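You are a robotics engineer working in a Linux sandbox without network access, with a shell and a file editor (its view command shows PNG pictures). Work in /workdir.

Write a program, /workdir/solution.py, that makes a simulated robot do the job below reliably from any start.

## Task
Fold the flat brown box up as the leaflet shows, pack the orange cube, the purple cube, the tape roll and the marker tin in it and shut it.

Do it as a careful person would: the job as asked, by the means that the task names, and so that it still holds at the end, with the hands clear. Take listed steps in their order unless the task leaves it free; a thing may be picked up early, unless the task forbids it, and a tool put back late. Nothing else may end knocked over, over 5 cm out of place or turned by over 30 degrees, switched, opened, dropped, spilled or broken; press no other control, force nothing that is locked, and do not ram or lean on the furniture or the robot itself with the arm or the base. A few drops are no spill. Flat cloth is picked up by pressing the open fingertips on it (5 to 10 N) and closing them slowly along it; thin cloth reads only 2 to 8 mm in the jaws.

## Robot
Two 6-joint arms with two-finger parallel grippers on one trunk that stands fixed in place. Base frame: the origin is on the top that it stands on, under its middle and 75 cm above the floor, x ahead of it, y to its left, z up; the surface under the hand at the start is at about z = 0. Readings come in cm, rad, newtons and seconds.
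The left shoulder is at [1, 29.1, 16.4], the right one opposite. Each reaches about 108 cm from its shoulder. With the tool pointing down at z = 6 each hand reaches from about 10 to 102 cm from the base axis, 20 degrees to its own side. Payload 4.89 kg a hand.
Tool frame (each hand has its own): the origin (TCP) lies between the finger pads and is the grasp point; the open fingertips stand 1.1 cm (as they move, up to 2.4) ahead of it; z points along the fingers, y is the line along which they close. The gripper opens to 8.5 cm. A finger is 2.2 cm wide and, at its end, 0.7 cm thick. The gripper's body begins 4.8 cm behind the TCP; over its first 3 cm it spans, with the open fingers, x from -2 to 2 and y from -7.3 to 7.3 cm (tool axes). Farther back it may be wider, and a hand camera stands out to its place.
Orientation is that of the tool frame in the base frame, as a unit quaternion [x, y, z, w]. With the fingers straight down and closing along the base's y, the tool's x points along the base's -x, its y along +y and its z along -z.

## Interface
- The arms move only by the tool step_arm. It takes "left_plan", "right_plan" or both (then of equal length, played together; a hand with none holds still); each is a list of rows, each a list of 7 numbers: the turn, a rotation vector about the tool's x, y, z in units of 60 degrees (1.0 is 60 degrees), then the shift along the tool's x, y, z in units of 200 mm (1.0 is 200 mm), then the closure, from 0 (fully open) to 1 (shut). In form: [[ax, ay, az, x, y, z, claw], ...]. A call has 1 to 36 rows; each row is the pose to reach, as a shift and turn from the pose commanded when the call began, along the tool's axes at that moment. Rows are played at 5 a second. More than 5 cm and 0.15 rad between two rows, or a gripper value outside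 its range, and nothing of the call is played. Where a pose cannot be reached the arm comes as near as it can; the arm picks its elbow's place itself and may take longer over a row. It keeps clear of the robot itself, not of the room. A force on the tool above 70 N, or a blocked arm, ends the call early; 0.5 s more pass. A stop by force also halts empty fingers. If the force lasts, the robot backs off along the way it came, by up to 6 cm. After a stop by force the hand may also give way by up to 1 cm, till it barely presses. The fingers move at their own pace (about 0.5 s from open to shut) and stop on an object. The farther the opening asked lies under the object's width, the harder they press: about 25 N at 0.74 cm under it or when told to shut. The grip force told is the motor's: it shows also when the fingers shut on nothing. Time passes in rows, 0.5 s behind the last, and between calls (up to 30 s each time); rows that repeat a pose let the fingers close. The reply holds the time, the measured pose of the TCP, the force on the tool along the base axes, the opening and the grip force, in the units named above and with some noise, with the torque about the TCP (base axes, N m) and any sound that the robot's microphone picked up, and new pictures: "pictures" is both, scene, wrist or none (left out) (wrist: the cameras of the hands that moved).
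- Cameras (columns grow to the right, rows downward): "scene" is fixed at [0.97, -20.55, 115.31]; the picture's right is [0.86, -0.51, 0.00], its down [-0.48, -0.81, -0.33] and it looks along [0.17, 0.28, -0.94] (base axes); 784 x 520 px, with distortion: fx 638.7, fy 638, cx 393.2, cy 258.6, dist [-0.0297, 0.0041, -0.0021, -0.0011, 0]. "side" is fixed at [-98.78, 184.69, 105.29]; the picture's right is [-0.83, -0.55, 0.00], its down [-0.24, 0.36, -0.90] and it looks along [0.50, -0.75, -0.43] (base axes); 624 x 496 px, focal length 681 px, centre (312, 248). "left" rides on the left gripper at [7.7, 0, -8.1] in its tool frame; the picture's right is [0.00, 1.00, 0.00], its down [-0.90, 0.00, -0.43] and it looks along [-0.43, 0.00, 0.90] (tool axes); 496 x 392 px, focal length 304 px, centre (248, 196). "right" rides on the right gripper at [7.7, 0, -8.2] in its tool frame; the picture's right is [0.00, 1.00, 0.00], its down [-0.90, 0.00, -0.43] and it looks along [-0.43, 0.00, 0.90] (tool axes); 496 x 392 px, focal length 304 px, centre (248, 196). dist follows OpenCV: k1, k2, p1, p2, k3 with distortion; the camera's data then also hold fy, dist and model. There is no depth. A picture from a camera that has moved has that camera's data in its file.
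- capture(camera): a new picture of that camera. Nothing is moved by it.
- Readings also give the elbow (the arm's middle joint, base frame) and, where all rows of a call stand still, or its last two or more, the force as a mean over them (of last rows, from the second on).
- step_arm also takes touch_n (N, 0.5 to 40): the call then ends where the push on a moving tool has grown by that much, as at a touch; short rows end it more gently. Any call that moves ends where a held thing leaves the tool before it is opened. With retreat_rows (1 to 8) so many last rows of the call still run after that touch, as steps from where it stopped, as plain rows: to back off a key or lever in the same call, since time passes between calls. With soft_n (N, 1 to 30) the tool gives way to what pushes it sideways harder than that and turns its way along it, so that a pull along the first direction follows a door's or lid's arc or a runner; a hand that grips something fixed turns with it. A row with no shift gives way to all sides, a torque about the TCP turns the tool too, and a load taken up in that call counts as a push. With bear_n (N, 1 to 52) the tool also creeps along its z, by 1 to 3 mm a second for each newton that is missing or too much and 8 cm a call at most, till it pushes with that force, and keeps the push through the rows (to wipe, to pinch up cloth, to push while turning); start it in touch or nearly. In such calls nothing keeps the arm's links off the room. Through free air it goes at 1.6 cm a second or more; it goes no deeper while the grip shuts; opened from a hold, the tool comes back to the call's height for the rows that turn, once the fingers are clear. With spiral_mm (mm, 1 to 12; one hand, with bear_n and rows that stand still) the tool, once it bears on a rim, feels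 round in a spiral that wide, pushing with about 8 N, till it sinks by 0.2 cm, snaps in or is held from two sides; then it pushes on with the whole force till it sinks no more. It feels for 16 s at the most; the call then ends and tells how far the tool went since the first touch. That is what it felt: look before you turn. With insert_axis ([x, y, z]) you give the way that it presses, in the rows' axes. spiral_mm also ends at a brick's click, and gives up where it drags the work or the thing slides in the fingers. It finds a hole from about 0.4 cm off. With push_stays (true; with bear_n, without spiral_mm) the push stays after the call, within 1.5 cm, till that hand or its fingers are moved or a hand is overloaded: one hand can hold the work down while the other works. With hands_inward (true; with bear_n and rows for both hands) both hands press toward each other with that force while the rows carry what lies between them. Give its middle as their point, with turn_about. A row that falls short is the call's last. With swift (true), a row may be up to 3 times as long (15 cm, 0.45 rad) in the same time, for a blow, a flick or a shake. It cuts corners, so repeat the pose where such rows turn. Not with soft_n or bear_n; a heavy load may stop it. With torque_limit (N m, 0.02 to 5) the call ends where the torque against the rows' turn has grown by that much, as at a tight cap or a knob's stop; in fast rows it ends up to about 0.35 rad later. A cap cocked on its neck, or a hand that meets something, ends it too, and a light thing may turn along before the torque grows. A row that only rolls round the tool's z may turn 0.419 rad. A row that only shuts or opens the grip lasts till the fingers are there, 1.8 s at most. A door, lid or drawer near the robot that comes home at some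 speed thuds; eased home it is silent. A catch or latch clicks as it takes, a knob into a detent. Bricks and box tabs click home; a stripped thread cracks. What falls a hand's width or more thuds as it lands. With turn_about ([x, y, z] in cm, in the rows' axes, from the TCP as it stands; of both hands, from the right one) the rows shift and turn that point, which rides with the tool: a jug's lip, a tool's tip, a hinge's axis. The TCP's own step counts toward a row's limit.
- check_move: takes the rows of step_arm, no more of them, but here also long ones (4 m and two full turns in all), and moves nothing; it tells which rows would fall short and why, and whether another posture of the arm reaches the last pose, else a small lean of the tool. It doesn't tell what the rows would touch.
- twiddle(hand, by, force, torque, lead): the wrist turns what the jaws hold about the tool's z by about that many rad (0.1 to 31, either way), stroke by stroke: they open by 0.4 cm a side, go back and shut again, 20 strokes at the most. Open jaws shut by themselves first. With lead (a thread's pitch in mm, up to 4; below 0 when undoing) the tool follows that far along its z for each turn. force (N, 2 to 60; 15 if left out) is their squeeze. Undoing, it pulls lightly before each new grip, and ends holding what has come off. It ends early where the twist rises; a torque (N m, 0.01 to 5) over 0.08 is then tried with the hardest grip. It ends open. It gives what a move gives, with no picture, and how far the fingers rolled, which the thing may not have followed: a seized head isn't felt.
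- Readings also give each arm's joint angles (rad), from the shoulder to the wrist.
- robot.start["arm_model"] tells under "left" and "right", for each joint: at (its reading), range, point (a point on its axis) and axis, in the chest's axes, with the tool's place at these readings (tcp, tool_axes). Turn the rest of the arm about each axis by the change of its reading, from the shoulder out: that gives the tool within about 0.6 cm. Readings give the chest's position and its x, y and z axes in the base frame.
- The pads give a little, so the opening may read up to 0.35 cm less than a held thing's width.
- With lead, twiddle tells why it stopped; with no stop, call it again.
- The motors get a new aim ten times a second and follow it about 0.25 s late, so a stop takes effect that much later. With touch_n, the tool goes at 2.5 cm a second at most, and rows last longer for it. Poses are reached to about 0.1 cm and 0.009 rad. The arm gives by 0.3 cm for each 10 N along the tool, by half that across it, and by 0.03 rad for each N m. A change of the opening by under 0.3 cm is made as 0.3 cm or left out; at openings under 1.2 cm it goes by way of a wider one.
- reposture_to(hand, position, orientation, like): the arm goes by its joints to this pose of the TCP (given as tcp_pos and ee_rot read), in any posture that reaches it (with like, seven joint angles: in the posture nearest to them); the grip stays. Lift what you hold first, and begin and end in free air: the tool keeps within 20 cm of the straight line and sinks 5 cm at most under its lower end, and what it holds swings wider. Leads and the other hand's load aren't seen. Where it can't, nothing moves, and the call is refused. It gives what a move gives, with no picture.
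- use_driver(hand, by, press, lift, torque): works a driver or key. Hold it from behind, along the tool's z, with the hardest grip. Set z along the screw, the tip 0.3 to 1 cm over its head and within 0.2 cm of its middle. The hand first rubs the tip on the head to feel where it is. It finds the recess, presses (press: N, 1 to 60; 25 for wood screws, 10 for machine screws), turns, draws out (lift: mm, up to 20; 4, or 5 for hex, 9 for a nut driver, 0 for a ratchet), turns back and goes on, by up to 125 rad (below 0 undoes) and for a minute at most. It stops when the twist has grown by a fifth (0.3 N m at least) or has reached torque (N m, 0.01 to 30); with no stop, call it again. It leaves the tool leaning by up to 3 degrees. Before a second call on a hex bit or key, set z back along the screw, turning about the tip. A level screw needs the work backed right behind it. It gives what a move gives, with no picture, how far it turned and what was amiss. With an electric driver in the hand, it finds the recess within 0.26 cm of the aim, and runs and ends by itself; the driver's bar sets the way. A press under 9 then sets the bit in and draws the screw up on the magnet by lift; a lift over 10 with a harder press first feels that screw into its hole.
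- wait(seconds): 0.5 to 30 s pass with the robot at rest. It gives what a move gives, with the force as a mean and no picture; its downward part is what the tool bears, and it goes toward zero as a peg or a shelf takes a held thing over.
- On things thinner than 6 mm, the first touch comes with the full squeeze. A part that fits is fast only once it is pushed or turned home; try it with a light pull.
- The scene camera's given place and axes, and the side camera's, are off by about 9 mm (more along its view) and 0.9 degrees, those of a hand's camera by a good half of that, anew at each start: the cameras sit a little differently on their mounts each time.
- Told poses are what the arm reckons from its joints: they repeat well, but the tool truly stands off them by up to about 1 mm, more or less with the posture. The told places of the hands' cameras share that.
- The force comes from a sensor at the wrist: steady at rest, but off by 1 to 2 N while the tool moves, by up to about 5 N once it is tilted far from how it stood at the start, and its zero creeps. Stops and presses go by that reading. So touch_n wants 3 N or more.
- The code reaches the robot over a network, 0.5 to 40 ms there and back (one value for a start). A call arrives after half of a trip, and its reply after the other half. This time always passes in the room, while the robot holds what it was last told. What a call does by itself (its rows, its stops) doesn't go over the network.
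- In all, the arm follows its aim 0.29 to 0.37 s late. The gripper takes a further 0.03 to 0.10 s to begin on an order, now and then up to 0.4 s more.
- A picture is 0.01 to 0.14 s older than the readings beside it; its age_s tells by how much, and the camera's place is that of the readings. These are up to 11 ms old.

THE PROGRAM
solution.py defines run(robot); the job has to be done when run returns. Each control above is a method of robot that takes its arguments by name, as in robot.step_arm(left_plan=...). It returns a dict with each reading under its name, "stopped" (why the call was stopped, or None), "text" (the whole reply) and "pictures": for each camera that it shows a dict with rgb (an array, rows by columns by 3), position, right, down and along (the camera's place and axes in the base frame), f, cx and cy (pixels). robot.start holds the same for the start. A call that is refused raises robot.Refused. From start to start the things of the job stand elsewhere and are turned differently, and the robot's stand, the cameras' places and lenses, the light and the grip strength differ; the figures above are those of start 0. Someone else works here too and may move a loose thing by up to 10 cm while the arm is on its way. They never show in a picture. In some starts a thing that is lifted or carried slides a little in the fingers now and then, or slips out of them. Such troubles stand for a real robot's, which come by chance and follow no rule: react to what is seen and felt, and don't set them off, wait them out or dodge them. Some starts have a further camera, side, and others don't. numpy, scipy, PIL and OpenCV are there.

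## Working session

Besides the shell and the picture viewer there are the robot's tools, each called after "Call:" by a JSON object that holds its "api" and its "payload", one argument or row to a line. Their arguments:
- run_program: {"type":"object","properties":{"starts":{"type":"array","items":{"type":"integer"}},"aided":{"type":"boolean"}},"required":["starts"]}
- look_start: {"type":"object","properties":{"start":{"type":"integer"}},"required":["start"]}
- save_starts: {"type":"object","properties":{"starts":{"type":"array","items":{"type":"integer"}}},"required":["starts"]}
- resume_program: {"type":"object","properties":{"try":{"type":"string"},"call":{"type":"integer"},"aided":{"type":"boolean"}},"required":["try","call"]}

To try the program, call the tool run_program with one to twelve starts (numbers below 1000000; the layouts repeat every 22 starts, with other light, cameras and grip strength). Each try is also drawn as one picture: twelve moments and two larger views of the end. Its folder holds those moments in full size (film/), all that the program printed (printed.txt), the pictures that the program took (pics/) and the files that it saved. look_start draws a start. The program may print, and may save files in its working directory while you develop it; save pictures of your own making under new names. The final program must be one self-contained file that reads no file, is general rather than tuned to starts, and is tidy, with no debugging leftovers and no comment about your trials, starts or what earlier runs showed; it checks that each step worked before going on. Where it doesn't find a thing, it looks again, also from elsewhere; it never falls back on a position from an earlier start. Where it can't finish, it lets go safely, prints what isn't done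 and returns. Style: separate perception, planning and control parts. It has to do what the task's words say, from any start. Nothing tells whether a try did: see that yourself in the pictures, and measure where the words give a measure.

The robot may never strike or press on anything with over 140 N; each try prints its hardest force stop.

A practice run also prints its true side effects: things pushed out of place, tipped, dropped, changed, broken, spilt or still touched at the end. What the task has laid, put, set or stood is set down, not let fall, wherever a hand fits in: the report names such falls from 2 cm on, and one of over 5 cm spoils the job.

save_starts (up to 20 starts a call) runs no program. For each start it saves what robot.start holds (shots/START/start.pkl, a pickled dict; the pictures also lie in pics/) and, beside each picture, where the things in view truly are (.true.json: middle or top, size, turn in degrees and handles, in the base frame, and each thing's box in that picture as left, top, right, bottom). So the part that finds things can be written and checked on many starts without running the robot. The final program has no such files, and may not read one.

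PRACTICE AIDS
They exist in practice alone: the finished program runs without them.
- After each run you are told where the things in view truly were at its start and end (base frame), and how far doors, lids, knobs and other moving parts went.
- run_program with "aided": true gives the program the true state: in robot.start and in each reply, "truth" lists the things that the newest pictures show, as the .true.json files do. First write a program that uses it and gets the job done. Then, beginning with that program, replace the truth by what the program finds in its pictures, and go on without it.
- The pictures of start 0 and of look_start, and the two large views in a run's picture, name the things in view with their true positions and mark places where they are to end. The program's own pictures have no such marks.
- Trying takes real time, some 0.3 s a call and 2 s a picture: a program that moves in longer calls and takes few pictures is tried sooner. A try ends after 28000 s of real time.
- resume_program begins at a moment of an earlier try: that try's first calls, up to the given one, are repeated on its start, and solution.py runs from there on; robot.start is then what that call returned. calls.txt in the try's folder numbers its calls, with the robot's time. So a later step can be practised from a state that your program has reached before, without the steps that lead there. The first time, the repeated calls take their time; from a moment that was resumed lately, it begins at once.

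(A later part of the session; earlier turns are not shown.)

```bash
cd /workdir && cat src/60_folder.py
```

```text
# ======================================================================================
# Control: getting the hands and the box into place
# ======================================================================================
PARKING = np.array([[pan, lift, elbow, lift + elbow, np.pi / 2, 0.0] for pan in np.arange(-1.8, 1.5, 0.2)
                    for lift, elbow in ((-0.3, 1.75), (-0.5, 1.7), (0.1, 1.3))])


class Bench:
    """The two hands at the box. Points and orientations are given in the box's frame."""

    def __init__(self, arms, scene, eyes):
        self.arms, self.scene, self.eyes = arms, scene, eyes

    def tip(self, hand):
        return apply(np.linalg.inv(self.scene.box), self.arms.tip(hand))

    def unfolded(self, names, least=70):
        return [name for name in names if self.scene.angles[name] < least]

    def direction(self, v):
        return self.scene.box[:3, :3] @ v

    def trace(self, hand, points, R, claw=1.0, finger=0, step=0.8, settle=0, **options):
        """Takes the fingertips through points."""
        claws = np.broadcast_to(claw, len(points))
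        poses = [self.scene.box @ at_tip(p, R, c, finger) for p, c in zip(points, claws)]
        return self.arms.follow(hand, poses, claws, step, settle, **options)

    def release(self, hand):
        if self.arms.pressing[hand]:
            self.arms.withdraw(hand, 7 * Z)

    def step_aside(self, hand, busy, places=()):
        """Parks a hand clear of `busy`, the balls of the other arm's coming poses, and of the box's coming places."""
        arms = self.arms
        self.release(hand)
        parking = np.vstack([arms.joints(hand), PARKING])
        parking[:, 5] = np.clip(parking[0, 5], -2.0, 2.0)
        balls = balls_of(hand, parking, arms.claw[hand])
        rooms = [ball_gaps(balls, GUARD, each, GUARD) for each in [*np.reshape(busy, (-1, len(RADII), 3)), arms.balls(other(hand))]]
        rooms += [clearance(replace(self.scene, box=box), hand, parking, arms.claw[hand]) for box in [self.scene.box, *places]]
        room, effort = np.min(rooms, 0), np.abs(parking - parking[0])[:, :3].sum(1)
        for i in np.argsort(effort - 2 * np.minimum(room, 4))[:6]:
            if room[i] > 0 and (i == 0 or arms.travel(self.scene, hand, parking[i], arms.claw[hand])):
                return
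        raise Failed(f"the {hand} arm has no free way to step aside")

    def bring(self, hand, goal, claw, later=()):
        """Takes a hand to a pose in the base frame. The other arm makes room for it, and for `later` poses."""
        arms = self.arms
        self.release(hand)
        busy = balls_of(hand, joints_for(hand, np.array([goal, *later])), claw)
        crowded = ball_gaps(busy, GUARD, arms.balls(other(hand)), GUARD).min() < 1.0
        if not crowded and arms.travel(self.scene, hand, goal, claw):
            return
        self.step_aside(other(hand), busy)
        if not arms.travel(self.scene, hand, goal, claw):
            self.step_aside(other(hand), balls_of(hand, joint_line(arms.joints(hand), joints_for(hand, goal), 0.3), claw))
            self.reach(hand, goal, claw)

    def reach(self, hand, goal, claw=1.0):
        """Takes a hand to a pose in the base frame while the other stays where it is."""
        if not self.arms.travel(self.scene, hand, goal, claw):
            raise Failed(f"the {hand} hand has no free way to its work")

    def bring_both(self, plan, claw):
        goals = {plan.hand: (self.scene.box @ plan.work[0], claw), other(plan.hand): (self.scene.box @ plan.helps[0][0], 1.0)}
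        apart = lambda hand: ball_gaps(balls_of(hand, joints_for(hand, goals[hand][0]), 1.0), GUARD, self.arms.balls(other(hand)), GUARD)
        for first in sorted(HANDS, key=apart, reverse=True):
            self.bring(first, *goals[first])
            if self.arms.travel(self.scene, other(first), *goals[other(first)]):
                return
        raise Failed("the hands have no free way to their work")

    def back_off(self):
        """After a mishap: sets down what is carried, lets go of the box and lifts both hands."""
        arms = self.arms
        for hand in HANDS:
            self.release(hand)
        for hand in HANDS:
            if arms.carrying[hand]:
                arms.carrying[hand] = False
                if arms.width(hand) > 1.5:
                    arms.feel(hand, -arms.tip(hand)[2] * Z, step=0.4)
            if arms.width(hand) > 0.12 and arms.squeeze(hand) > 3:
                arms.grip(hand, claw_for(arms.width(hand) + 2.0))
            if arms.tip(hand)[2] < 26:
                arms.withdraw(hand, 7 * Z)

    def view(self, points, distances, hands=HANDS, elsewhere=False, shapes=()):
        """Takes one hand's camera to where it has a good view of the points; returns that hand.
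        If it is to look from `elsewhere`, the hand has to turn well away from how it stands."""
        arms = self.arms
        for hand in HANDS:
            self.release(hand)
        for attempt in range(3):
            views = []
            for hand in (hand for hand in hands if not arms.carrying[hand]):
                found = plan_views(self.scene, hand, arms.joints(hand), arms.claw[hand], arms.balls(other(hand)),
                                   points, distances, shapes)
                views += [view for view in found if not elsewhere or gap(view[2], arms.pose(hand))[1] > 1.3][:3]
            for merit, hand, goal in sorted(views, key=lambda view: -view[0]):
                if (merit > 0.45 or attempt == 2) and arms.travel(self.scene, hand, goal, arms.claw[hand]):
                    print('   view', hand, round(merit, 2), attempt)
                    return hand
            nearest = sorted(HANDS, key=lambda hand: np.linalg.norm((arms.tip(hand) - points.mean(0))[:2]))[attempt == 0]
            with suppress(Failed):
                self.step_aside(nearest, [np.linspace(points.mean(0), points.mean(0) + 60 * Z, len(RADII))])
        raise Failed("no hand gets a view")

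    def inspect(self, *outcomes):
        """Looks at the box, and updates where it lies and which of these sets of crease angles it shows."""
        angles, sights = self.scene.angles, []
        points = [box_points(angles)[::6]] + [apply(panel_frame(name, angles), edge_points(PANELS[name].outline, 1.5, 0))
                                              for outcome in outcomes[:1] for name in outcome]
        for attempt in range(4):
            hand = self.view(apply(self.scene.box, np.concatenate(points)), (34, 42, 50)[attempt // 2:],
                             elsewhere=attempt > 0, shapes=[{**angles, **outcome} for outcome in outcomes])
            sights = sights[-1:] + [self.eyes.look(hand)]
            if self.eyes.find_box(sights, outcomes, (14, 14, 48) if attempt < 2 else (24, 24, 180)):
                return
        raise Failed("the box is not seen as it should be")

    def pin(self, hand, keys, force=40.0):
        """Presses the box down with the shut fingers, from the first key pose at the second."""
        target = self.scene.box @ keys[1]
        self.arms.follow(hand, [shifted(target, 0.8 * Z)], step=1.5)
        if not self.arms.feel(hand, -1.6 * Z):
            raise Failed("there is nothing to press on")
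        self.arms.press(hand, force)
        print('   pin', self.tip(hand).round(1), keys[1][:3, 2].round(1), self.arms.force(hand))

    def slide(self, way):
        """Slides the box along a way, as far as one grip takes it."""
        arms, scene = self.arms, self.scene
        hand, keys, count, claw = plan_slide(scene, way)
        if hand is None:
            raise Failed("no hand can slide the box")
        poses = way[:count] @ keys[1]
        self.step_aside(other(hand), balls_of(hand, joints_for(hand, poses[::3]), claw), way[:count:3])
        self.bring(hand, scene.box @ keys[0], claw)
        if not self.eyes.confirm_box([hand]):
            return
        if claw:
            arms.follow(hand, [scene.box @ keys[1]], step=1.5)
            arms.follow(hand, [arms.aim[hand]] * 3, [claw_for(1.4), claw_for(0.9), 1.0], settle=1)
            if arms.width(hand) < 0.12:
                arms.withdraw(hand, 7 * Z)
                raise Failed("the wall is not between the fingers")
            if arms.follow(hand, [*poses[2::2], poses[-1]], step=2.5, settle=1, touch_n=12.0):
                print('   BUMP', arms.force(hand))
                count = 1 + np.argmin([gap(T, arms.pose(hand))[0] + 15 * gap(T, arms.pose(hand))[1] for T in poses])
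            arms.grip(hand, claw)
        else:
            self.drag(hand, way[:count], keys[1])
        scene.box = way[count - 1]
        arms.withdraw(hand, 7 * Z)

    def drag(self, hand, way, grip):
        """Drags the flat blank by friction; the fingers slip a little, so they go farther than it should."""
        arms = self.arms
        arms.follow(hand, [shifted(self.scene.box @ grip, 0.8 * Z)], step=1.5)
        if not arms.feel(hand, -1.6 * Z):
            raise Failed("there is nothing to press on")
        arms.shift(hand, -0.45 * Z, settle=2)
        sunk = (arms.aim[hand] - way[0] @ grip)[2, 3] * Z
        arms.follow(hand, shifted(way[1:] @ grip, sunk), step=1.5, settle=2)

    def tow(self, way, hand, hold):
        """Takes the box along a way by the lid that a hand holds."""
        self.step_aside(other(hand), balls_of(hand, joints_for(hand, way[::3] @ hold), 1.0), way[::3])
        self.arms.follow(hand, way[1:] @ hold, step=1.2, settle=2)
        self.scene.box = way[-1]

    def make_room(self, strokes_for, holding=None):
        """Moves the box, if need be, to where one of the strokes has room. Returns the plan."""
        scene, goal = self.scene, None
        for _ in range(10):
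            strokes, table = strokes_for(), Table(scene, holding)
            plans = [plan_stroke(scene, stroke) for stroke in strokes if table.room_at(scene.box[None], stroke.points)[0] > -0.3]
            plan = max(filter(None, plans), key=lambda plan: plan.score, default=None)
            if plan is not None and plan.score > 1.0:
                return plan
            table.explore()
            if goal is None or not np.isfinite(table.effort[goal[1]]):
                goal = table.best_of(strokes)
            if plan is not None and plan.room > 0.2 and plan.score > goal[2].score - 0.5:
                return plan
            print('  move to', table.place(goal[1])[:2, 3], yaw_of(table.place(goal[1])).round(), 'for', goal[2].stroke.name, round(goal[2].room, 1))
            if holding:
                self.tow(table.way_to(goal[1]), *holding)
            else:
                self.slide(table.way_to(goal[1]))
                self.inspect()
        raise Failed("the box does not come to a place with room to work")

    def take_up(self, strokes_for, claw=1.0):
        """Makes room for one of the strokes and brings both hands there. Returns the plan."""
        for _ in range(4):
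            plan = self.make_room(strokes_for)
            print('plan', plan.stroke.name, plan.hand, round(plan.room, 1), round(plan.score, 1), 'off', plan.offset, 'z', plan.work[0][:3, 2].round(1), 't', round(self.arms.reply['time_s']))
            self.bring_both(plan, claw)
            if self.eyes.confirm_box(HANDS):
                return plan
            self.inspect()
        raise Failed("the box does not stay where it was seen")


# ======================================================================================
# Control: the folds
# ======================================================================================
class Folder(Bench):
    """Carries out the planned strokes."""

    def find_edge(self, hand, R, flap, offset, deg):
        """Feels for the edge of a flap that stands at about this angle, and returns the angle that it has.
        A flap that is a little off the table meets the fingers' thicker part, so they try again higher up."""
        arms, inward = self.arms, self.direction(-flap.outward)
        edge = flap_point(flap, offset, *flap.length * heading(deg)[:2])
        self.trace(hand, [edge * [1, 1, 0] + 1.6 * flap.outward + 0.6 * Z], R, step=2.0, settle=3)
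        zero, beyond = arms.force(hand), lambda: (self.tip(hand) - edge) @ flap.outward
        on_table = arms.feel(hand, -1.2 * Z)
        if self.tip(hand)[2] > 0.26:
            raise Failed("the card's edge is not where it was seen")
        if edge[2] > 0.3 or not on_table:
            arms.shift(hand, (edge[2] - np.interp(deg, [8, 14], [0.25, 0.9]) - self.tip(hand)[2]) * Z)
        while arms.feel(hand, (beyond() + 0.1) * inward, 6.0) and beyond() > FINGER + 0.24 and deg < 10:
            arms.follow(hand, [shifted(arms.aim[hand], by - 0.3 * inward) for by in (0 * Z, 0.25 * Z)], settle=1)
            deg += np.degrees(0.3 / flap.length)
            print('   higher', self.tip(hand).round(2), deg)
        arms.shift(hand, 0.1 * inward - 0.03 * Z, settle=2)
        while beyond() > -0.3:
            push = arms.force(hand) - zero
            missing = 14.5 - deg / 5 + push @ inward + 0.6 * max(push[2], 0)
            print('   edge', self.tip(hand).round(2), (self.scene.box[:3, :3].T @ push).round(1))
            if missing < 1.0:
                return deg
            arms.shift(hand, min(0.025 * missing + 0.03, 0.2) * inward, settle=2)
        raise Failed("the card's edge is not where it was seen")

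    def fold_flap(self, plan, hold):
        """Bears on a flap's edge, so that friction takes it along, folds it over and holds it while the crease sets."""
        hand, name, R = plan.hand, plan.stroke.name, plan.work[0][:3, :3]
        flap, peak, start = FLAPS[name], PEAKS[name.split()[-1]], max(self.scene.angles[name], 0.0)
        self.pin(other(hand), plan.helps[0], 47.0)
        if start > 30:
            edge = flap_point(flap, plan.offset, *flap.length * heading(start)[:2]) + FINGER * flap.outward - 0.9 * Z
            self.trace(hand, [edge + 2.0 * flap.outward], R, step=2.0)
        else:
            start = self.find_edge(hand, R, flap, plan.offset, start)
            edge = apply(np.linalg.inv(self.scene.box) @ self.arms.aim[hand], [0, 0, tip_ahead(1.0)])
        swept = [(flap.length - 0.45) * (heading(deg) - heading(start)) for deg in np.arange(start, 101, 5)]
        point = lambda deg: pressing_point(flap, plan.offset, deg)
        self.trace(hand, [edge + out * flap.outward + up * Z for out, up, _ in swept]
                   + [point(deg) for deg in np.linspace(100, peak, 7)], R)
        self.arms.wait(hold)
        self.eyes.check(self.scene, 'peak', hand)
        clear = flap_point(flap, plan.offset, 4.0 if name == "inner" else 3.0, flap.length - 1.0)
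        self.trace(hand, [point(deg) for deg in (peak - 20, 100)] + [clear, clear + 5 * Z], R, step=1.5)
        self.scene.angles[name] = 0.55 * peak

    def fold_ear(self, plan):
        hand, name, R = plan.hand, plan.stroke.name, plan.work[0][:3, :3]
        self.pin(other(hand), plan.helps[0])
        path = ear_path(name, self.scene.angles, R, 16)
< truncated lines 266-268 >
...is caught")
        self.arms.wait(2.5)
        self.scene.angles[name] = 84
        self.eyes.check(self.scene, 'peak', hand)
        self.trace(hand, [*path[-2:7:-1], path[8] + 6 * Z], R, step=1.5)

    def raise_front(self, plan):
        """Bends the inner wall up, takes it between the fingers and pulls the front wall up by it."""
        hand, R = plan.hand, plan.work[0][:3, :3]
        self.fold_flap(plan, 0.5)
        self.arms.press(other(hand), 25.0)
        self.trace(hand, [(0, -16.2, 9), (0, -16.2, 2.3)], R, 0.25, step=2.0)
        self.trace(hand, [(0, -15.55, 2.3)], R, 1.0, step=0.15, settle=2)
        self.eyes.check(self.scene, 'pinched', hand)
        if self.arms.width(hand) < 0.12:
            raise Failed("the inner wall is not between the fingers")
        arc = [(0, -9.9 - 5.65 * cos, 2.3 + 5.65 * sin) for cos, sin, _ in map(heading, np.linspace(0, 91, 14))]
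        self.trace(hand, arc, R)
        self.arms.wait(2.0)
        self.trace(hand, [(0, -11.0, 7.8), (0, -12.5, 8), (0, -12.5, 13)], R, [1.0, 0.1, 0.1], step=1.0)
        self.scene.angles.update(front=47, inner=23)

    def roll_inner(self, plan):
        """Pushes the inner wall over the ears, pinches it to the front wall and presses its tabs home."""
        arms, hand, helper, x, R = self.arms, plan.hand, other(plan.hand), plan.offset, plan.work[0][:3, :3]
        clicks = arms.clicks
        self.pin(helper, plan.helps[0])
        self.trace(hand, [(x, -17, 7.5)], R, step=2.0)
        arc = [(x, -10.2 + 3.4 * sin - 0.5 * cos, 5.6 + 3.0 * cos + 0.3 * sin) for cos, sin, _ in map(heading, range(15, 96, 10))]
        self.trace(hand, [(x, -12, 8), (x, -10.7, 8.4), *arc], R)
        self.eyes.check(self.scene, 'arc', hand)
        inside, wide = int(np.sign(R[1, 1])), claw_for(5.0)
        self.trace(hand, [(x, -6.2, 6.3)] * 8, R, np.linspace(1, wide, 8), inside)
        self.trace(hand, [(x, -5.6, 4.0), (x, -5.6, 2.0)], R, wide, inside, step=0.4)
        self.eyes.check(self.scene, 'down', hand)
        pinch = lambda widths: self.trace(hand, [(x, -10.1 + max(w, 0.95) / 2, 2.0) for w in widths], R,
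                                          [claw_for(w) for w in widths], step=0.2, settle=3)
        pinch((3.5, 2.5, 1.8))
        self.eyes.check(self.scene, 'pinch', hand)
        self.release(helper)
        for width in (1.3, 1.0, 0.7, 0.0):
            pinch((width,))
        self.eyes.check(self.scene, 'pinched', hand)
        self.scene.angles.update(front=90, rim=90, inner=90)
        self.latch(hand, shifted(plan.helps[1], [0, 0.2, 0.3]), clicks + 2)
        arms.grip(hand, claw_for(3.0))
        arms.withdraw(hand, 9 * Z)

    def latch(self, pincher, keys, clicks):
        """Presses on the rim while the pinch is eased and renewed, until the tabs have clicked and the rim is level."""
        arms, hand = self.arms, other(pincher)
        self.reach(hand, self.scene.box @ keys[0])
        for _ in range(3):
            self.pin(hand, keys, 46.0)
            for width in (1.3, 1.0, 0.0) * 3:
                arms.grip(pincher, claw_for(width))
            self.eyes.check(self.scene, 'ratchet', hand)
            astray = max(RIM_Y - self.tip(hand)[1], 0.0)
            self.release(hand)
            if arms.clicks >= clicks and astray < 0.3:
                return
            keys = shifted(keys, 0.4 * astray * Y)

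    def ride(self, plan):
        """Bears on the lid's far edge with the inside of the rear finger and so swings the lid up.
        Returns the hand's orientation without the lean that the ride adds."""
        arms, hand, box = self.arms, plan.hand, self.scene.box
        points, leans = riding_way(self.scene.angles)
        R = turn(X, leans[0]) @ plan.work[0][:3, :3]
        poses = np.array([box @ riding_pose(R, point + plan.offset * X, lean) for point, lean in zip(points, leans)])
        self.pin(other(hand), plan.helps[0])
        arms.follow(hand, [box @ plan.work[1]], step=2.0, settle=1)
        if not arms.feel(hand, -0.7 * Z):
            droop = np.interp(apply(box, points[0])[0], [TABLE_REAR - 20, TABLE_REAR - 9], [1.0, -0.05])
            arms.shift(hand, -droop * Z)
        arms.shift(hand, self.direction(-2.0 * Y), step=0.5, settle=1)
        t=arms.feel(hand, self.direction(-1.6 * Y), 5.0); print('   bears',t,box[:3,:3].T@(arms.aim[hand]-poses[0])[:3,3])
        found = (arms.aim[hand] - poses[0])[:3, 3] + self.direction(-0.05 * Y)
        self.eyes.check(self.scene, 'on', hand)
        fading = np.clip(np.linspace(1.5, -1.5, len(poses)), 0, 1)[:, None]
        arms.follow(hand, shifted(poses, fading * found), step=1.5, settle=2)
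        self.eyes.check(self.scene, 'ridden', hand)
        return R

    def take_lid(self, hand, poses):
        """Squeezes the flap to the upright lid, which folds it, and takes hold of both."""
        arms = self.arms
        for goal, (*_, width) in zip(poses, SQUEEZING):
            arms.follow(hand, [self.scene.box @ goal], claw_for(width), step=0.4, settle=2)
            if arms.width(hand) > width + 0.7:
                raise Failed("the flap does not fold between the fingers")
        for _ in range(3):
            arms.grip(hand, 1.0)
            print('   grip', arms.width(hand), arms.squeeze(hand))
            if arms.squeeze(hand) > 10:
                break
            arms.grip(hand, claw_for(1.3))
        self.check_lid(hand)

    def check_lid(self, holder):
        if not 0.45 < self.arms.width(holder) < 1.6:
            raise Failed("the lid is not between the fingers")

    def grip_height(self, hand, R, x):
        """How far above its usual place the hand holds the lid. A lid that a raised back wall bears gives way
        as the fingers slide down it, so it is pushed on until the wall lies on the table."""
        if not stands_up(self.scene.angles):
            return 0.0
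        usual = self.scene.box @ raising_pose(R, x, 0)
        self.arms.follow(hand, [shifted(usual, -0.5 * Z)], step=0.2, touch_n=12.0)
        print('   height', (self.arms.pose(hand) - usual)[:3, 3], self.arms.force(hand))
        return (self.arms.pose(hand) - usual)[2, 3] + 0.1

    def raise_back(self, hand, R, x, higher):
        """Stands the back wall up by the held lid, pulls both straight and keeps them so while their creases set.
        Returns by how much the fingers have slid up the lid."""
        arms, squeeze = self.arms, self.arms.squeeze(hand)
        poses = shifted([self.scene.box @ raising_pose(R, x, back, squeeze) for back in range(4, 83, 6)], higher * Z)
        arms.follow(hand, poses, step=0.3, settle=2)
        pulled = 0.0
        while pulled < 1.4 and arms.force(hand)[2] > -4.0:
            print('   pull', pulled, arms.force(hand), arms.width(hand))
            arms.shift(hand, 0.25 * Z, settle=2)
            pulled += 0.25
        arms.wait(8.0)
        self.eyes.check(self.scene, 'back up', hand)
        slid = max(pulled - 0.4, 0.0)
        arms.follow(hand, shifted(poses[-4:-3], slid * Z), step=0.7)
        return slid

    def fold_back_and_wings(self, plan):
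        """Takes hold of the lid, stands the back wall up by it, and holds it while the other hand folds its wings."""
        arms, scene, hand = self.arms, self.scene, plan.hand
        R = self.ride(plan)
        try:
            arms.press(other(hand), 25.0)
            self.take_lid(hand, squeezing_poses(R, plan.offset, scene.angles))
            higher = self.grip_height(hand, R, plan.offset)
            higher += self.raise_back(hand, R, plan.offset, higher)
            hold = shifted(plan.work[-1], higher * HELD_AXES @ Z)
            arms.follow(hand, [scene.box @ hold], step=0.7, settle=1)
            scene.angles.update(HELD)
            self.release(other(hand))
            self.eyes.check(self.scene, 'held', hand)
            for _ in range(4):
                self.check_lid(hand)
                strokes = [wing_stroke(name, scene.angles, hand, hold) for name in self.unfolded(WINGS)]
                if strokes:
                    self.fold_wing(self.make_room(lambda: strokes, (hand, hold)))
        finally:
            scene.angles.update(LET_GO)
            arms.follow(hand, [arms.aim[hand]] * 4, [claw_for(width) for width in (2.0, 3.5, 5.0, 7.0)], settle=3)
            arms.withdraw(hand, 7 * Z)

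    def fold_wing(self, plan):
        """Folds a wing of the held lid. The push twists the lid in its grip and pries that open,
        so the holding hand turns against it by as much as its opening tells."""
        arms, holder, name, keys = self.arms, plan.hand, plan.stroke.name, plan.helps[0]
        hand, sign, R = other(holder), SIGN[name.split()[0]], keys[0][:3, :3]
        print('wing', name, round(plan.room, 1), round(plan.score, 1), 't', round(self.arms.reply['time_s']))
        held, width, peak = arms.aim[holder], arms.width(holder), PEAKS["wing"]
        point, pivot, twist = lambda deg: wing_point(sign, R, deg), arms.tip(holder), 0.0
        self.reach(hand, self.scene.box @ keys[0])
        self.check_lid(holder)
        self.trace(hand, [point(-25)], R, step=1.5, settle=3)
        zero, stages, up = arms.force(hand), (-25, 10, 22, 33, 44, 56, 72, 90, peak), self.direction(HELD_AXES @ Z)
        for start, end in zip(stages, stages[1:]):
            shares = np.minimum(np.arange(1, (end - start) // 6 + 4) / ((end - start) // 6 + 1), 1)
            pried = np.degrees(np.clip(arms.width(holder) - width, 0, 0.7) / 2.2)
            wanted = (pried + 4.0) * np.interp(end, [0, 30, 56, 90], [0, 1, 1, 0])
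            arms.play(hand, [(self.scene.box @ at_tip(point(start + share * (end - start)), R), 1.0) for share in shares],
                      [(hinge(pivot, up, sign * (twist + share * (wanted - twist))) @ held, 1.0) for share in shares])
            twist = wanted
            print('      ', end, round(twist, 1), arms.width(holder), np.linalg.norm(arms.force(hand) - zero).round(1), end='')
        arms.follow(holder, [held], step=0.5, settle=1)
        t=arms.feel(hand, self.direction(HELD_AXES @ [-0.3 * sign, 0.7, 0]), 9.0); print('   deeper',t,arms.width(holder),np.linalg.norm(arms.force(hand) - zero).round(1))
        arms.wait(14.0)
        resists = np.linalg.norm(arms.force(hand) - zero) > 2.4
        print('   wing push', np.linalg.norm(arms.force(hand) - zero).round(1)); self.eyes.check(self.scene, 'wing', hand)
        self.scene.angles[name] = 86 * resists
        way_back = np.array([*map(point, range(peak - 15, 70, -15)), point(75) + [3 * sign, -3, 2]])
        self.trace(hand, way_back + (not resists) * 2.5 * HELD_AXES @ Z, R, step=1.5)

    def shut(self, plan):
        """Pushes the lid up and over from behind, and presses it in."""
        arms, hand, x, R = self.arms, plan.hand, plan.offset, plan.work[0][:3, :3]
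        arms.follow(other(hand), [self.scene.box @ plan.helps[0][1]], step=1.5)
        if self.trace(hand, standing_way(R, x, self.scene.angles), R, touch_n=15.0):
            raise Failed("the back wall is caught")
        arms.wait(5.0)
        self.eyes.check(self.scene, 'push', hand)
        for points in np.split(shutting_way(R, x, SHUTTING), [5, 10, 15, 20, 25]):
            if self.trace(hand, points, R, touch_n=15.0):
                raise Failed("the lid is caught")
            self.eyes.check(self.scene, 'push', hand)
        arms.feel(hand, -0.9 * Z, 5.0)
        arms.wait(6.0)
        self.eyes.check(self.scene, 'shut', hand)
        arms.withdraw(hand, 7 * Z)
        arms.withdraw(other(hand), self.direction([0, -2, 7]))


# ======================================================================================
# Control: the packing
# ======================================================================================
class Packer(Bench):
    """Carries the goods into the box."""

    def take(self, plan):
        """Takes a good up where it is seen from just above."""
        arms, scene, hand, name = self.arms, self.scene, plan.hand, plan.stroke.name
        width, planned = GOODS[name].width, scene.goods[name]
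        self.bring(hand, plan.offset[0], claw_for(width + 2.5), scene.box @ plan.work)
        if not self.eyes.find_good([self.eyes.look(hand)], name, planned, 1.5) or gap(planned, scene.goods[name])[1] > 0.3:
            raise Failed(f"the {name} is no longer where it was seen")
        grasp = scene.goods[name] @ np.linalg.inv(planned) @ plan.offset[1]
        arms.follow(hand, [shifted(grasp, 4.5 * Z)], step=1.5)
        if arms.follow(hand, [grasp], step=0.45, settle=1, touch_n=8.0):
            raise Failed(f"the fingers do not pass the {name}")
        arms.grip(hand, 1.0)
        print('   took', name, arms.width(hand), arms.squeeze(hand), arms.force(hand))
        if abs(arms.width(hand) - width) > 0.7:
            arms.grip(hand, claw_for(width + 2.5))
            raise Failed(f"the {name} is not between the fingers")
        scene.forget(name)
        arms.carrying[hand] = True
        arms.shift(hand, 9 * Z, step=1.5)

    def put(self, plan):
        """Sets the held good down in the box."""
        arms, scene, hand, name = self.arms, self.scene, plan.hand, plan.stroke.name
        width = GOODS[name].width
        self.bring(hand, scene.box @ plan.work[0], 1.0)
        if not self.eyes.confirm_box([hand]):
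            self.inspect()
            self.bring(hand, scene.box @ plan.work[0], 1.0)
        if abs(arms.width(hand) - width) > 0.7:
            raise Failed(f"the {name} slipped out of the fingers")
        arms.follow(hand, [scene.box @ shifted(plan.work[1], 2.0 * Z)], step=1.5, settle=1)
        arms.feel(hand, -2.6 * Z, 4.0, 0.2)
        print('   put', name, self.tip(hand), arms.width(hand), arms.force(hand))
        arms.carrying[hand] = False
        arms.grip(hand, claw_for(width + 1.2))
        spot = planar(*arms.tip(hand)[:2], 0)
        arms.withdraw(hand, 9 * Z)
        if not self.eyes.find_good([self.eyes.look(hand)], name, spot, 5):
            raise Failed(f"the {name} is not where it was set down")

    def search(self, name, near):
        """Looks for a good near a pose, then in the box and on the tray, then all over the table."""
        self.scene.forget(name)
        wide = [planar(x, y, 0) for y in (0, -30, 30, -60, 60) for x in (15, 42)]
        for k, place in enumerate([near, self.scene.box, self.scene.tray, near, *wide]):
            with suppress(Failed):
                hand = self.view(apply(place, ring(11.0, 2.0, 12)), (28, 36), elsewhere=k == 3)
                if self.eyes.find_good([self.eyes.look(hand)], name, place, 20):
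                    return
        raise Failed(f"the {name} is nowhere to be seen")

    def count_goods(self):
        """Makes sure that all goods lie in the box."""
        sight = self.eyes.look(self.view(apply(self.scene.box, ring(9.0, 2.0, 12, True)), (28, 36)))
        for name in [name for name in GOODS if not self.eyes.find_good([sight], name, self.scene.box, 11)]:
            self.search(name, self.scene.box)
```

```bash
cd /workdir && sed -n 274,368p src/40_strokes.py; cat src/70_job.py
```

```text
    return make_stroke(name, variants, [scene.angles])


# The back wall's and the lid's angle, and how far above the lid's crease the fingers push. The back wall has to
# stand before the wings come down over its ears, so it is first pushed upright by itself and let back a little.
STANDING = [(60, 30, -1.0), (75, 15, -1.0), (90, 0, -1.0)]
SHUTTING = [(68, 22, -1.0), (46, 40, -1.0), (50, 35, 1.3), (73, 36, 3.2), (91, 43, 4.5), (91, 65, 6.5), (90, 80, 13), (90, 91, 14)]


def shutting_point(R, x, back, lid, reach):
    """Where the shut fingertips touch the lid's outside, `reach` from its crease."""
    frame = panel_frame("lid", {"back": back, "lid": lid})
    sides = R[:, :2].T @ -frame[:3, 2]
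    corner = R[:, :2] @ (np.tanh(8 * sides) * [1.1, FINGER])
    return apply(frame, [x, 15.0 + reach, 0]) + corner


def shutting_way(R, x, stages):
    return np.array([shutting_point(R, x, *stage) for a, b in zip(stages, stages[1:]) for stage in np.linspace(a, b, 5)])


def standing_way(R, x, angles):
    """The fingertips' way down behind the lid, level from there to its crease, and on till the back wall stands."""
    back, edge = min(angles["back"], 60), apply(panel_frame("lid", angles), [0, 33.7, 0])
    pushed = shutting_way(R, x, [(back, 90 - back, -1.0), *STANDING])
    behind = pushed[0] + max(edge[1] + 4.0 - pushed[0, 1], 4.0) * Y
    return np.array([behind + 9 * Z, behind, *pushed])


def shut_stroke(name, angles):
    shapes = [angles] + [{**angles, "back": back, "lid": lid} for back, lid in ((62, 33), (90, 50), (90, 70), (90, 90))]
    variants = []
    for x in (-2, 2):
        rows = []
        for facing, (lean, toward) in product((90, 270), [(12, 90), (20, 45), (20, 135), (22, 90)]):
            R = upright(facing, lean, toward)
            tips = [*standing_way(R, x, angles)[[0, 1, 2, -1]], *(shutting_point(R, x, *SHUTTING[i]) for i in (4, 6, 7))]
            rows.append((tips_at(tips, R), (lean - 12) / 20 + 0.5 * (facing == 270)))
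        fence = [(tips_at([(x, -13.0, 9), (x, -9.95 - (FINGER_CORNERS @ R[1]).max(), 2.5)], R), cost)
                 for R, cost in orientations(range(0, 360, 45), (15, 28), (225, 270, 315), 0.3)]
        variants.append(Variant(x, make_role(rows), [make_role(fence, 1.0, range(7), shapes)]))
    return make_stroke(name, variants, shapes)._replace(tall=tall_blocks(shapes[1:]))


# ======================================================================================
# Planning: which hand does what
# ======================================================================================
Plan = namedtuple("Plan", "score room stroke hand offset work helps")
AMPLE = 3.0  # more room than this is no gain


def arm_room(scene, hand, poses, claw, tall=()):
    """The room around an arm in these poses, and its balls. `tall` are blocks that its links must miss."""
    q = joints_for(hand, poses)
    balls = balls_of(hand, q, claw)
    room = np.minimum.reduce([own_clearance(hand, q, balls),
                              (scene.furniture_distance(balls[..., 3:, :]) - RADII[3:]).min(-1),
                              (blocks_distance(balls[..., ~GRIPPER, :], tall) - BULK[~GRIPPER]).min(-1)])
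    return np.nan_to_num(room, nan=-99.0), balls


def role_options(scene, role, hand, tall, bound):
    """The rows of a role that score over `bound` with the box where it lies: numbers, rooms, the arm's balls."""
    poses = scene.box @ role.poses
    q = joints_for(hand, poses)
    with np.errstate(invalid="ignore"):
        usable = np.abs(np.diff(q, axis=1)).max((1, 2), initial=0.0) < 2.5
    usable &= np.isfinite(q).all((1, 2)) & (np.minimum(role.rooms, AMPLE) - role.costs > bound)
    if role.presses:
        usable &= poses[:, -1, 0, 3] > TABLE_REAR
    rows, rooms = np.flatnonzero(usable), np.minimum(role.rooms, AMPLE)[usable]
    for key in np.roll(range(poses.shape[1]), -1):
        if len(rows):
            rooms = np.minimum(rooms, arm_room(scene, hand, poses[rows, key], role.claw, tall)[0])
            good = rooms - role.costs[rows] > bound
            rows, rooms = rows[good], rooms[good]
    order = np.argsort(role.costs[rows] - rooms, kind="stable")
    return rows[order], rooms[order], balls_of(hand, q[rows[order]], role.claw)


def plan_variant(scene, stroke, variant, hand, bound):
    tall, work, best = [(scene.box @ T, half) for T, half in stroke.tall], variant.work, None
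    rows, rooms, balls = role_options(scene, work, hand, tall, bound)
    helpers = []
    for role in variant.helps if len(rows) else ():
        helpers.append((role, *role_options(scene, role, other(hand), tall, bound)))
        if not len(helpers[-1][1]):
            return None
    for row, room, keys in list(zip(rows, rooms, balls))[:6]:
        cost, helps, leeway = work.costs[row], [], 0.0
        for role, help_rows, help_rooms, help_balls in helpers:
            if room - cost <= bound:
                break
            apart = np.min([ball_gaps(help_balls, GUARD, keys[key], GUARD).min(1) for key in role.beside], 0)
            both = np.minimum(apart, help_rooms)


# ======================================================================================
# The job
# ======================================================================================
# Two rounds of survey poses for the left hand: x, y, the camera's side, and the wrist's lean toward the robot.
SURVEYS = [[(30, 25, 0, 0), (38, 30, 180, 10), (28, 48, 90, 0), (26, 62, 90, 0), (30, 60, 0, 0), (24, 22, 270, 0)],
           [(30, 15, 45, 0), (34, 18, 180, 15), (36, 35, 0, 0), (40, 55, 180, 5), (22, 72, 0, 0), (30, 45, 270, 0)]]
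SURVEY_HEIGHT = 42.0

# For each stroke, the crease angles that it should leave, then those that it leaves when it goes wrong halfway.
OUTCOMES = {**{name: [{name: 84}] for name in SIDES + EARS},
            "inner": [{"front": 47, "rim": 2, "inner": 23}, {"front": 0, "rim": 2, "inner": 65}],
            "roll": [{"front": 90, "rim": 90, "inner": 90}, {"front": 60, "rim": 30, "inner": 70}],
            "flap": [{"flap": 60}],
            **{name: [LET_GO, {"back": 0, "lid": 50}] for name in WINGS},
            "shut": [{"back": 90, "lid": 90}, {"back": 70, "lid": 50}]}


class Job(Folder, Packer):
    """The steps of the job, each checked and repeated if it did not work."""

    def survey(self):
        """Looks over the table and finds the things of the job."""
        arms, scene, eyes = self.arms, self.scene, self.eyes
        for hand in HANDS:
            arms.shift(hand, (SURVEY_HEIGHT + 2 - arms.pose(hand)[2, 3]) * Z)
        for spots in SURVEYS:
            sights = []
            for hand, (x, y, facing, lean) in product(HANDS, spots):
                side = -MIRROR[hand]
                if arms.travel(scene, hand, pose((x, side * y, SURVEY_HEIGHT), upright(side * facing, lean, 180)), 0.0):
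                    sights.append(eyes.look(hand))
            if eyes.find_furniture(sights):
                break
        else:
            raise Failed("the flat box, its leaflet and the tray were not all found")
        unseen = [name for name in GOODS if not eyes.find_good(sights, name, scene.tray, 16)]
        for name in unseen:
            self.search(name, scene.tray)
        blank = apply(scene.box, box_points(scene.angles)[::4])
        for hand, again in product(HANDS, (False, True)):
            with suppress(Failed):
                sights.append(eyes.look(self.view(blank, (34, 40), [hand], again)))
        if not eyes.find_furniture(sights):
            self.inspect()

    def work(self, todo, stroke_for, act, claw=1.0):
        """Makes strokes, and looks at what each did, until `todo` names none."""
        angles, trouble = self.scene.angles, "it does not stay folded"
        for _ in range(len(todo()) + 3):
            if not todo():
                break
            before, name = dict(angles), todo()[0]
            try:
                plan = self.take_up(lambda: [stroke_for(each, angles) for each in todo()], claw)
                name = plan.stroke.name
                act(plan)
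            except Failed as error:
                trouble = error
                print('RETRY', error)
                self.back_off()
            outcomes = OUTCOMES[name]
            self.inspect(*outcomes, *[{key: before[key] for key in outcome} for outcome in outcomes[:1]])
        if todo():
            raise Failed(f"{todo()[0]}: {trouble}")

    def fold_body(self):
        self.work(lambda: self.unfolded(SIDES), flap_stroke, lambda plan: self.fold_flap(plan, 6.0))
        self.work(lambda: self.unfolded(EARS), ear_stroke, self.fold_ear)
        self.work(lambda: ["inner"] * len(self.unfolded(["front"], 30)), flap_stroke, self.raise_front)
        self.work(lambda: ["roll"] * bool(self.unfolded(["front", "rim"], 80)), roll_stroke, self.roll_inner)

    def fold_lid(self):
        self.work(lambda: self.unfolded(["flap"], 40), flap_stroke, lambda plan: self.fold_flap(plan, 3.0))
        self.work(lambda: self.unfolded(WINGS), lid_stroke, self.fold_back_and_wings, claw_for(RIDING_WIDTH))

    def pack(self):
        scene = self.scene
        for _ in range(12):
            if not scene.goods:
                self.count_goods()
            if not scene.goods:
                break
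            name = next(name for name in GOODS if name in scene.goods)
            near = scene.goods[name]
            try:
                plan = self.make_room(lambda: [pack_stroke(scene, name)])
                print('pack', name, plan.hand, round(plan.room, 1), round(plan.score, 1), 't', round(self.arms.reply['time_s']))
                self.take(plan)
                self.put(plan)
            except Failed as error:
                print('RETRY', error)
                near = next((self.arms.pose(hand) for hand in HANDS if self.arms.carrying[hand]), near)
                self.back_off()
                self.search(name, planar(*near[:2, 3], 0))
        if len(scene.packed) < len(GOODS):
            raise Failed("not in the box: " + ", ".join(name for name in GOODS if name not in scene.packed))

    def close(self):
        self.work(lambda: ["shut"] * bool(self.unfolded(["back"], 75) or slope(self.scene.angles) < 172), shut_stroke, self.shut)


def run(robot):
    arms, scene = Arms(robot), Scene()
    job = Job(arms, scene, Eyes(robot, arms, scene))
    steps = [("find the things", job.survey), ("fold the box's walls", job.fold_body), ("fold its lid", job.fold_lid),
             ("pack the goods", job.pack), ("shut the box", job.close)]
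    for done, (_, step) in enumerate(steps):
        try:
            step()
        except Failed as error:
            with suppress(Failed):
                job.back_off()
            print(f"Stopped, because {error}. Not done:", "; ".join(name for name, _ in steps[done:]))
            return
    print("The box is folded, packed and shut.")
```

```bash
cd /workdir && cat src/50_control.py; cat dev/dbg.py; cat dev/res.py; cat dev/mk.sh; ls dev/t_*; cat dev/t_shut*.py dev/t_watch*.py; cat dev/s1.py
```

```text
# ======================================================================================
# Control
# ======================================================================================
CEILING = 17.0  # goods are carried under this height where that can be done


class Arms:
    """Moves the hands by poses in the base frame and keeps track of what they were told."""
    MAX_ROWS = 36

    def __init__(self, robot):
        self.robot, self.reply = robot, robot.start
        self.aim = {hand: self.pose(hand) for hand in HANDS}
        self.claw = {hand: round(claw_for(self.width(hand)), 1) for hand in HANDS}
        self.pressing = {hand: 0.0 for hand in HANDS}
        self.carrying = {hand: False for hand in HANDS}
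        self.clicks = 0

    def note(self, reply):
        self.reply, self.clicks = reply, self.clicks + str(reply.get("heard")).count("click")

    def pose(self, hand):
        return pose(self.reply[hand + "_tcp_pos"], Rotation.from_quat(self.reply[hand + "_ee_rot"]).as_matrix())

    def joints(self, hand):
        return np.delete(self.reply[hand + "_joint angles"], 2)

    def force(self, hand):
        return np.array(self.reply[hand + "_contact_force"])

    def width(self, hand):
        return self.reply[hand + "_grip_width"]

    def tip(self, hand):
        return apply(self.pose(hand), [0, 0, tip_ahead(self.claw[hand])])

    def balls(self, hand):
        return balls_of(hand, self.joints(hand), claw_for(self.width(hand)))

    def squeeze(self, hand):
        return self.reply[hand + "_gripper_force"]

    def encode(self, hand, rows):
        moves = np.linalg.inv(self.aim[hand]) @ np.array([T for T, _ in rows])
        turns = Rotation.from_matrix(moves[:, :3, :3]).as_rotvec() / (np.pi / 3)
        return np.column_stack([turns, moves[:, :3, 3] / 20, [claw for _, claw in rows]]).tolist()

    def play(self, hand, rows, partner=(), **options):
        """Plays rows of (pose, claw), with as many `partner` rows for the other hand if they are given.
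        Returns whether a touch that was asked for ended them."""
        hitches = 0
        while rows:
            turned = [gap(self.aim[hand], T)[1] > 2.8 for T, _ in rows[:self.MAX_ROWS]] + [True]
            part = rows[:turned.index(True)]
            plans = {hand + "_plan": self.encode(hand, part)}
            if partner:
                plans[other(hand) + "_plan"] = self.encode(other(hand), partner[-len(rows):][:len(part)])
            try:
                self.note(self.robot.step_arm(**plans, **options))
            except self.robot.Refused as refusal:
                raise Failed(f"a move was refused ({refusal})") from None
            stopped = self.reply["stopped"] or "out of reach" * ("out of reach" in self.reply["text"])
            if stopped and "as much as was asked" not in stopped: print("STOP", stopped, self.joints("left"), self.joints("right"))
            row = re.search(r"row (\d+)", stopped)
            done = min(int(row[1]), len(part)) if row else len(part)
            self.aim[hand], self.claw[hand] = part[done - 1]
            if partner:
                self.aim[other(hand)] = partner[done - 1 - len(rows)][0]
            self.pressing[hand], rows = options.get("bear_n", 0.0), rows[done:]
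            if not stopped:
                continue
            self.aim[hand], hitches = self.pose(hand), hitches + 1
            if "as much as was asked" in stopped or ("touch_n" in options and "passed its limit" in stopped):
                return True
            if stopped == "out of reach":
                raise FellShort(f"the {hand} hand did not reach its pose")
            if "left the tool" not in stopped or self.carrying[hand] or hitches > 8:
                raise Failed(f"the {hand} hand's move ended early ({stopped})")
            rows, partner = self.bridge(self.aim[hand], self.claw[hand], *part[done - 1], 2.0) + rows, ()
        return False

    @staticmethod
    def bridge(start, start_claw, goal, claw, step):
        """The rows of a straight line, at most `step` cm each."""
        distance, angle = gap(start, goal)
        count = int(max(distance / step, angle / min(0.13, 0.06 * step + 0.02))) + 1
        return [(blend(start, goal, k / count), float(start_claw + (claw - start_claw) * k / count))
                for k in range(1, count + 1)]

    def follow(self, hand, poses, claw=None, step=4.0, settle=0, **options):
        """Goes through poses in straight lines and stands for `settle` rows."""
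        rows = [(self.aim[hand], self.claw[hand])]
        for target in zip(poses, np.broadcast_to(self.claw[hand] if claw is None else claw, len(poses))):
            rows += self.bridge(*rows[-1], *target, step)
        return self.play(hand, rows[1:] + rows[-1:] * settle, **options)

    def shift(self, hand, by, **options):
        return self.follow(hand, [shifted(self.aim[hand], by)], **options)

    def feel(self, hand, by, force=4.0, step=0.12):
        """Moves slowly until the hand touches something; returns whether it did."""
        return self.shift(hand, by, step=step, touch_n=force)

    def grip(self, hand, claw):
        self.play(hand, [(self.aim[hand], claw)] * 3)

    def wait(self, seconds):
        self.note(self.robot.wait(seconds=seconds))

    def press(self, hand, force):
        """Bears straight down on what is under the fingertips and keeps doing so while the other hand works.
        As the arm gives it also pushes sideways, so it then yields to that side."""
        options = dict(bear_n=force, push_stays=True, insert_axis=(-Z @ self.aim[hand][:3, :3]).tolist())
        self.play(hand, [(self.aim[hand], self.claw[hand])] * 10, **options)
        f0=self.force(hand); p0=self.pose(hand)[:3,3]
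        self.play(hand, [(shifted(self.aim[hand], 0.02 * self.force(hand) * [1, 1, 0]), self.claw[hand])] * 4, **options)
        print('   press',f0,self.force(hand),self.pose(hand)[:3,3]-p0)
        self.aim[hand] = self.pose(hand)

    def withdraw(self, hand, by):
        """Moves off from a contact, then takes the measured pose as the aim."""
        sunk = -0.035 * self.pressing[hand] * Z
        self.aim[hand] = shifted(self.aim[hand], sunk)
        with suppress(FellShort):
            self.shift(hand, np.asarray(by) - sunk, step=2.0)
        self.aim[hand] = self.pose(hand)

    def travel(self, scene, hand, goal, claw):
        """Takes a hand through free space to a pose, or to joint angles. Returns False if no way is free."""
        start, neighbour = self.joints(hand), self.balls(other(hand))
        end = goal if goal.ndim == 1 else joints_for(hand, goal)
        claws = {claw_for(self.width(hand))} if self.carrying[hand] else {self.claw[hand], claw}
        room_at = lambda q: np.min([clearance(scene, hand, q, c, neighbour) for c in claws], axis=0)
        low_room_at = lambda q: np.minimum(room_at(q), CEILING - tcp_for(hand, q)[..., 2, 3])
        rules = [(low_room_at, 2.0)] * self.carrying[hand] + [(room_at, 2.3), (room_at, 1.2)]
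        way = next(filter(None, (find_route(rule, start, end, margin) for rule, margin in rules if rule(end) > 0)), None)
        if way is None:
            return False
        dense = tcp_for(hand, np.concatenate([joint_line(a, b, 0.008) for a, b in zip(way, way[1:])]))
        self.aim[hand] = last = self.pose(hand)
        rows = []
        for k, T in enumerate(dense):
            distance, angle = gap(last, T)
            if distance > 3.0 or angle > 0.11 or k == len(dense) - 1:
                rows.append((T, claw))
                last = T
        try:
            self.play(hand, rows + rows[-1:])
        except FellShort:
            return False
        self.aim[hand] = self.pose(hand)
        return True




# ---- development harness ----
import pickle,time
np.set_printoptions(precision=2,suppress=True,linewidth=200)
say=print; DEBUG=open('debug.txt','w')
def print(*a,**k):
    say(*a,**k,file=DEBUG,flush=True)
    if a and isinstance(a[0],str) and re.match('RETRY|Stopped|The box|real|   KEY.*lean',a[0]+' '+' '.join(map(str,a[1:3]))): say(*[str(x)[:150] for x in a],**k)
NAMES={'front wall':'front','wall top':'rim','inner wall':'inner','back wall':'back','lid flap':'flap','right lid wing':'right wing','left lid wing':'left wing'}
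def short(n): return n.replace('right ','R').replace('left ','L').replace('front ear','FE').replace('back ear','BE')
class Spy:
    def __init__(s,robot): s.r=robot; s.start=robot.start; s.Refused=robot.Refused; s.last=None; s.n=0; s.keys=set(robot.start)
    def __getattr__(s,name):
        def call(**k):
            r=getattr(s.r,name)(**k); s.n+=1; s.last=r
            if 'left_tcp_pos' in r: CALLS.append((s.n,name,{a:b for a,b in k.items() if 'plan' not in a},{a:b for a,b in r.items() if a not in('pictures','text','truth','arm_model')}))
            for key in r:
                if key not in s.keys and not re.search('taken|stops so far|mean force|still pressing|joints allow|truth|stopped|picture',key): print('   KEY',s.n,key,r[key])
            for line in r['text'].split('\n'):
                if re.search('click|thud|sound|heard|crack',line): print('   SOUND',s.n,line[:200])
            return r
        return call
LOG=[]; LAST={}; CALLS=[]
def report(eyes,tag):
    seen={}; sc=eyes.scene
    for t in eyes.robot.last.get('truth') or []:
        n=t['name']
        if n=='flat brown box' and sc.box is not None:
            d=np.linalg.inv(planar(*t['centre'][:2],t['yaw']))@sc.box; seen['err']=(round(float(d[0,3]),1),round(float(d[1,3]),1),round(float(yaw_of(d))),t['tilt'])
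        elif n.startswith('flat brown') and 'now' in t: seen[short(NAMES.get(n[15:],n[15:]))]=t['now']
    ch={k:v for k,v in seen.items() if type(v)==tuple or abs(v-LAST.get(k,0))>1.5}; LAST.update(ch)
    if ch: print('      T',tag,' '.join(f'{k}={v}' for k,v in sorted(ch.items())))
def spied(name):
    f=getattr(Eyes,name)
    def g(s,*a,**k):
        out=f(s,*a,**k); sc=s.scene
        if name=='look':
            p=dict(s.robot.last['pictures'][a[0]]); p['rgb']=cv2.imencode('.jpg',p['rgb'],[cv2.IMWRITE_JPEG_QUALITY,97,cv2.IMWRITE_JPEG_SAMPLING_FACTOR,cv2.IMWRITE_JPEG_SAMPLING_FACTOR_444])[1]
            import sys; LOG.append(dict(tag=sys._getframe(1).f_code.co_name,call=s.robot.n,hand=a[0],pic=p,truth=s.robot.last.get('truth'),box=sc.box,angles=dict(sc.angles),leaflet=sc.leaflet,tray=sc.tray,goods=dict(sc.goods),packed=dict(sc.packed),mounts=dict(s.mounts),neutral=dict(s.neutral),clutter=sc.clutter.distances<0,carrying=dict(s.arms.carrying),reply={k:v for k,v in s.arms.reply.items() if k not in('pictures','text','truth','arm_model')},claw=dict(s.arms.claw)))
        else:
            if name!='confirm_box' or not out: print('     =',name,out,'call',s.robot.n,'log',len(LOG)-1,sc.box is not None and (sc.box[:2,3].round(1).tolist(),round(yaw_of(sc.box))))
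            report(s,name)
        return out
    setattr(Eyes,name,g)
for _n in ('look','find_box','confirm_box','find_furniture'): spied(_n)
def check(s,sc,tag='',h=None):
    box=sc.box; print('  ',tag,apply(np.linalg.inv(box),s.arms.tip(h)).round(1),'F',(box[:3,:3].T@s.arms.force(h)).round(1),'w',s.arms.width(h),'call',s.robot.n)
    if 'truth' in s.robot.start and tag in CHECKS: s.look(h); report(s,tag)
CHECKS=('ratchet','ridden','back up','held','wing','shut','on','push')
Eyes.check=check
_run=run
def run(robot):
    t0=time.time()
    try: _run(Spy(robot))
    finally: pickle.dump(LOG,open('log.pkl','wb')); pickle.dump(CALLS,open('calls.pkl','wb')); print('real',time.time()-t0)
import sys,pickle,base64,zlib,numpy as np
# res.py RUN IDX [SCRIPT] -> dev/state.py: restores the scene of that log entry and runs the remaining steps (or SCRIPT's go(job))
L=pickle.load(open(f'/workdir/runs/{sys.argv[1]}/log.pkl','rb')); e=L[int(sys.argv[2])]
st={k:e[k] for k in ('box','angles','leaflet','tray','goods','packed','mounts','neutral','clutter','claw','carrying')}
blob=base64.b64encode(zlib.compress(pickle.dumps(st))).decode()
extra=open(f'/workdir/dev/{sys.argv[3]}.py').read() if len(sys.argv)>3 else '''
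def go(job):
    for step in (job.fold_body,job.fold_lid,job.pack,job.close):
        step()
    say('done')
'''
open('/workdir/dev/state.py','w').write(f'''
import base64,zlib
ST=pickle.loads(zlib.decompress(base64.b64decode("{blob}")))
{extra}
def _run(robot):
    robot.start={{**robot.start,**robot.wait(seconds=0.5)}}; robot.n+={e['call']}
    arms=Arms(robot); scene=Scene(ST['box'],{{**Scene().angles,**ST['angles']}},ST['leaflet'],ST['tray'],Clutter(ST['clutter'],9.0),ST['goods'],ST['packed'])
    eyes=Eyes(robot,arms,scene); eyes.mounts,eyes.neutral=ST['mounts'],ST['neutral']; arms.claw.update(ST['claw']); arms.carrying.update(ST['carrying'])
    job=Job(arms,scene,eyes)
    try: go(job)
    except Failed as error:
        say('FAILED',error)
        with suppress(Failed): job.back_off()
''')
print('resume at call',e['call'],e['tag'])
#!/bin/bash
cd /workdir; cat src/*.py > dev/pp.py; cat src/*.py dev/dbg.py ${1:+dev/$1.py} > solution.py; python3 -m py_compile solution.py
dev/t_lid.py
dev/t_shut.py
dev/t_shut2.py
dev/t_shut3.py
dev/t_tin.py
dev/t_watch.py
def go(job):
    job.inspect({'back':job.scene.angles['back'],'lid':job.scene.angles['lid']})
    job.shut(job.take_up(lambda:[shut_stroke('shut',job.scene.angles)])); job.inspect(*OUTCOMES['shut']); say('done')
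def go(job):
    w=job.arms.wait
    def wait(s):
        arms=job.arms; h=max(HANDS,key=lambda h: job.tip(h)[1])
        for k in range(9):
            arms.shift(h,-0.12*Z,settle=3); job.eyes.look(h)
            print('deep',job.tip(h).round(2),arms.force(h),arms.reply.get('heard'),{t['name'][15:]:t.get('now') for t in arms.robot.last['truth'] if t['name'][15:] in('lid','back wall','lid flap')})
            if arms.force(h)[2]>12: break
    job.arms.wait=wait
    job.close(); say('done')
def go(job):
    arms=job.arms
    def wd(h,by):
        for k in range(6):
            arms.shift(h,np.asarray(by)*(0.04 if k<4 else 0.4),settle=2); job.eyes.look(h)
            print('up',h,job.tip(h).round(2),arms.force(h),arms.reply.get('heard'),{t['name'][15:]:t.get('now') for t in arms.robot.last['truth'] if t['name'][15:] in('lid','back wall','lid flap','left lid wing','right lid wing')})
    arms.withdraw=wd
    job.inspect({'back':job.scene.angles['back'],'lid':job.scene.angles['lid']})
    job.shut(job.take_up(lambda:[shut_stroke('shut',job.scene.angles)])); job.inspect(*OUTCOMES['shut']); say('done')
def watch(job,h,n=8,dt=8):
    for k in range(n):
        job.eyes.look(h)
        print('watch',round(job.arms.reply['time_s']),{t['name'][15:]:(t.get('now'),t['centre'][2]) for t in job.arms.robot.last['truth'] if t['name'][15:] in('lid','back wall','lid flap','left lid wing','right lid wing')})
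        job.arms.wait(dt)
def go(job):
    watch(job,'left'); say('done')
import pickle,sys,re,numpy as np
for r in sys.argv[1:]:
    L=pickle.load(open(f'/workdir/runs/{r}/log.pkl','rb')); print('==',r)
    for e in L[-3:]:
        T={t['name'][15:]:t for t in e['truth'] or [] if t['name'].startswith('flat brown') and 'now' in t}
        g=lambda n,k:T[n][k] if n in T else None
        print('  ',e['tag'],round(e['reply']['time_s']),'lid',g('lid','now'),g('lid','centre'),'flap',g('lid flap','centre'),'back',g('back wall','now'))
print(T['lid']); print([t for t in e['truth'] if t['name']=='flat brown box'])
```

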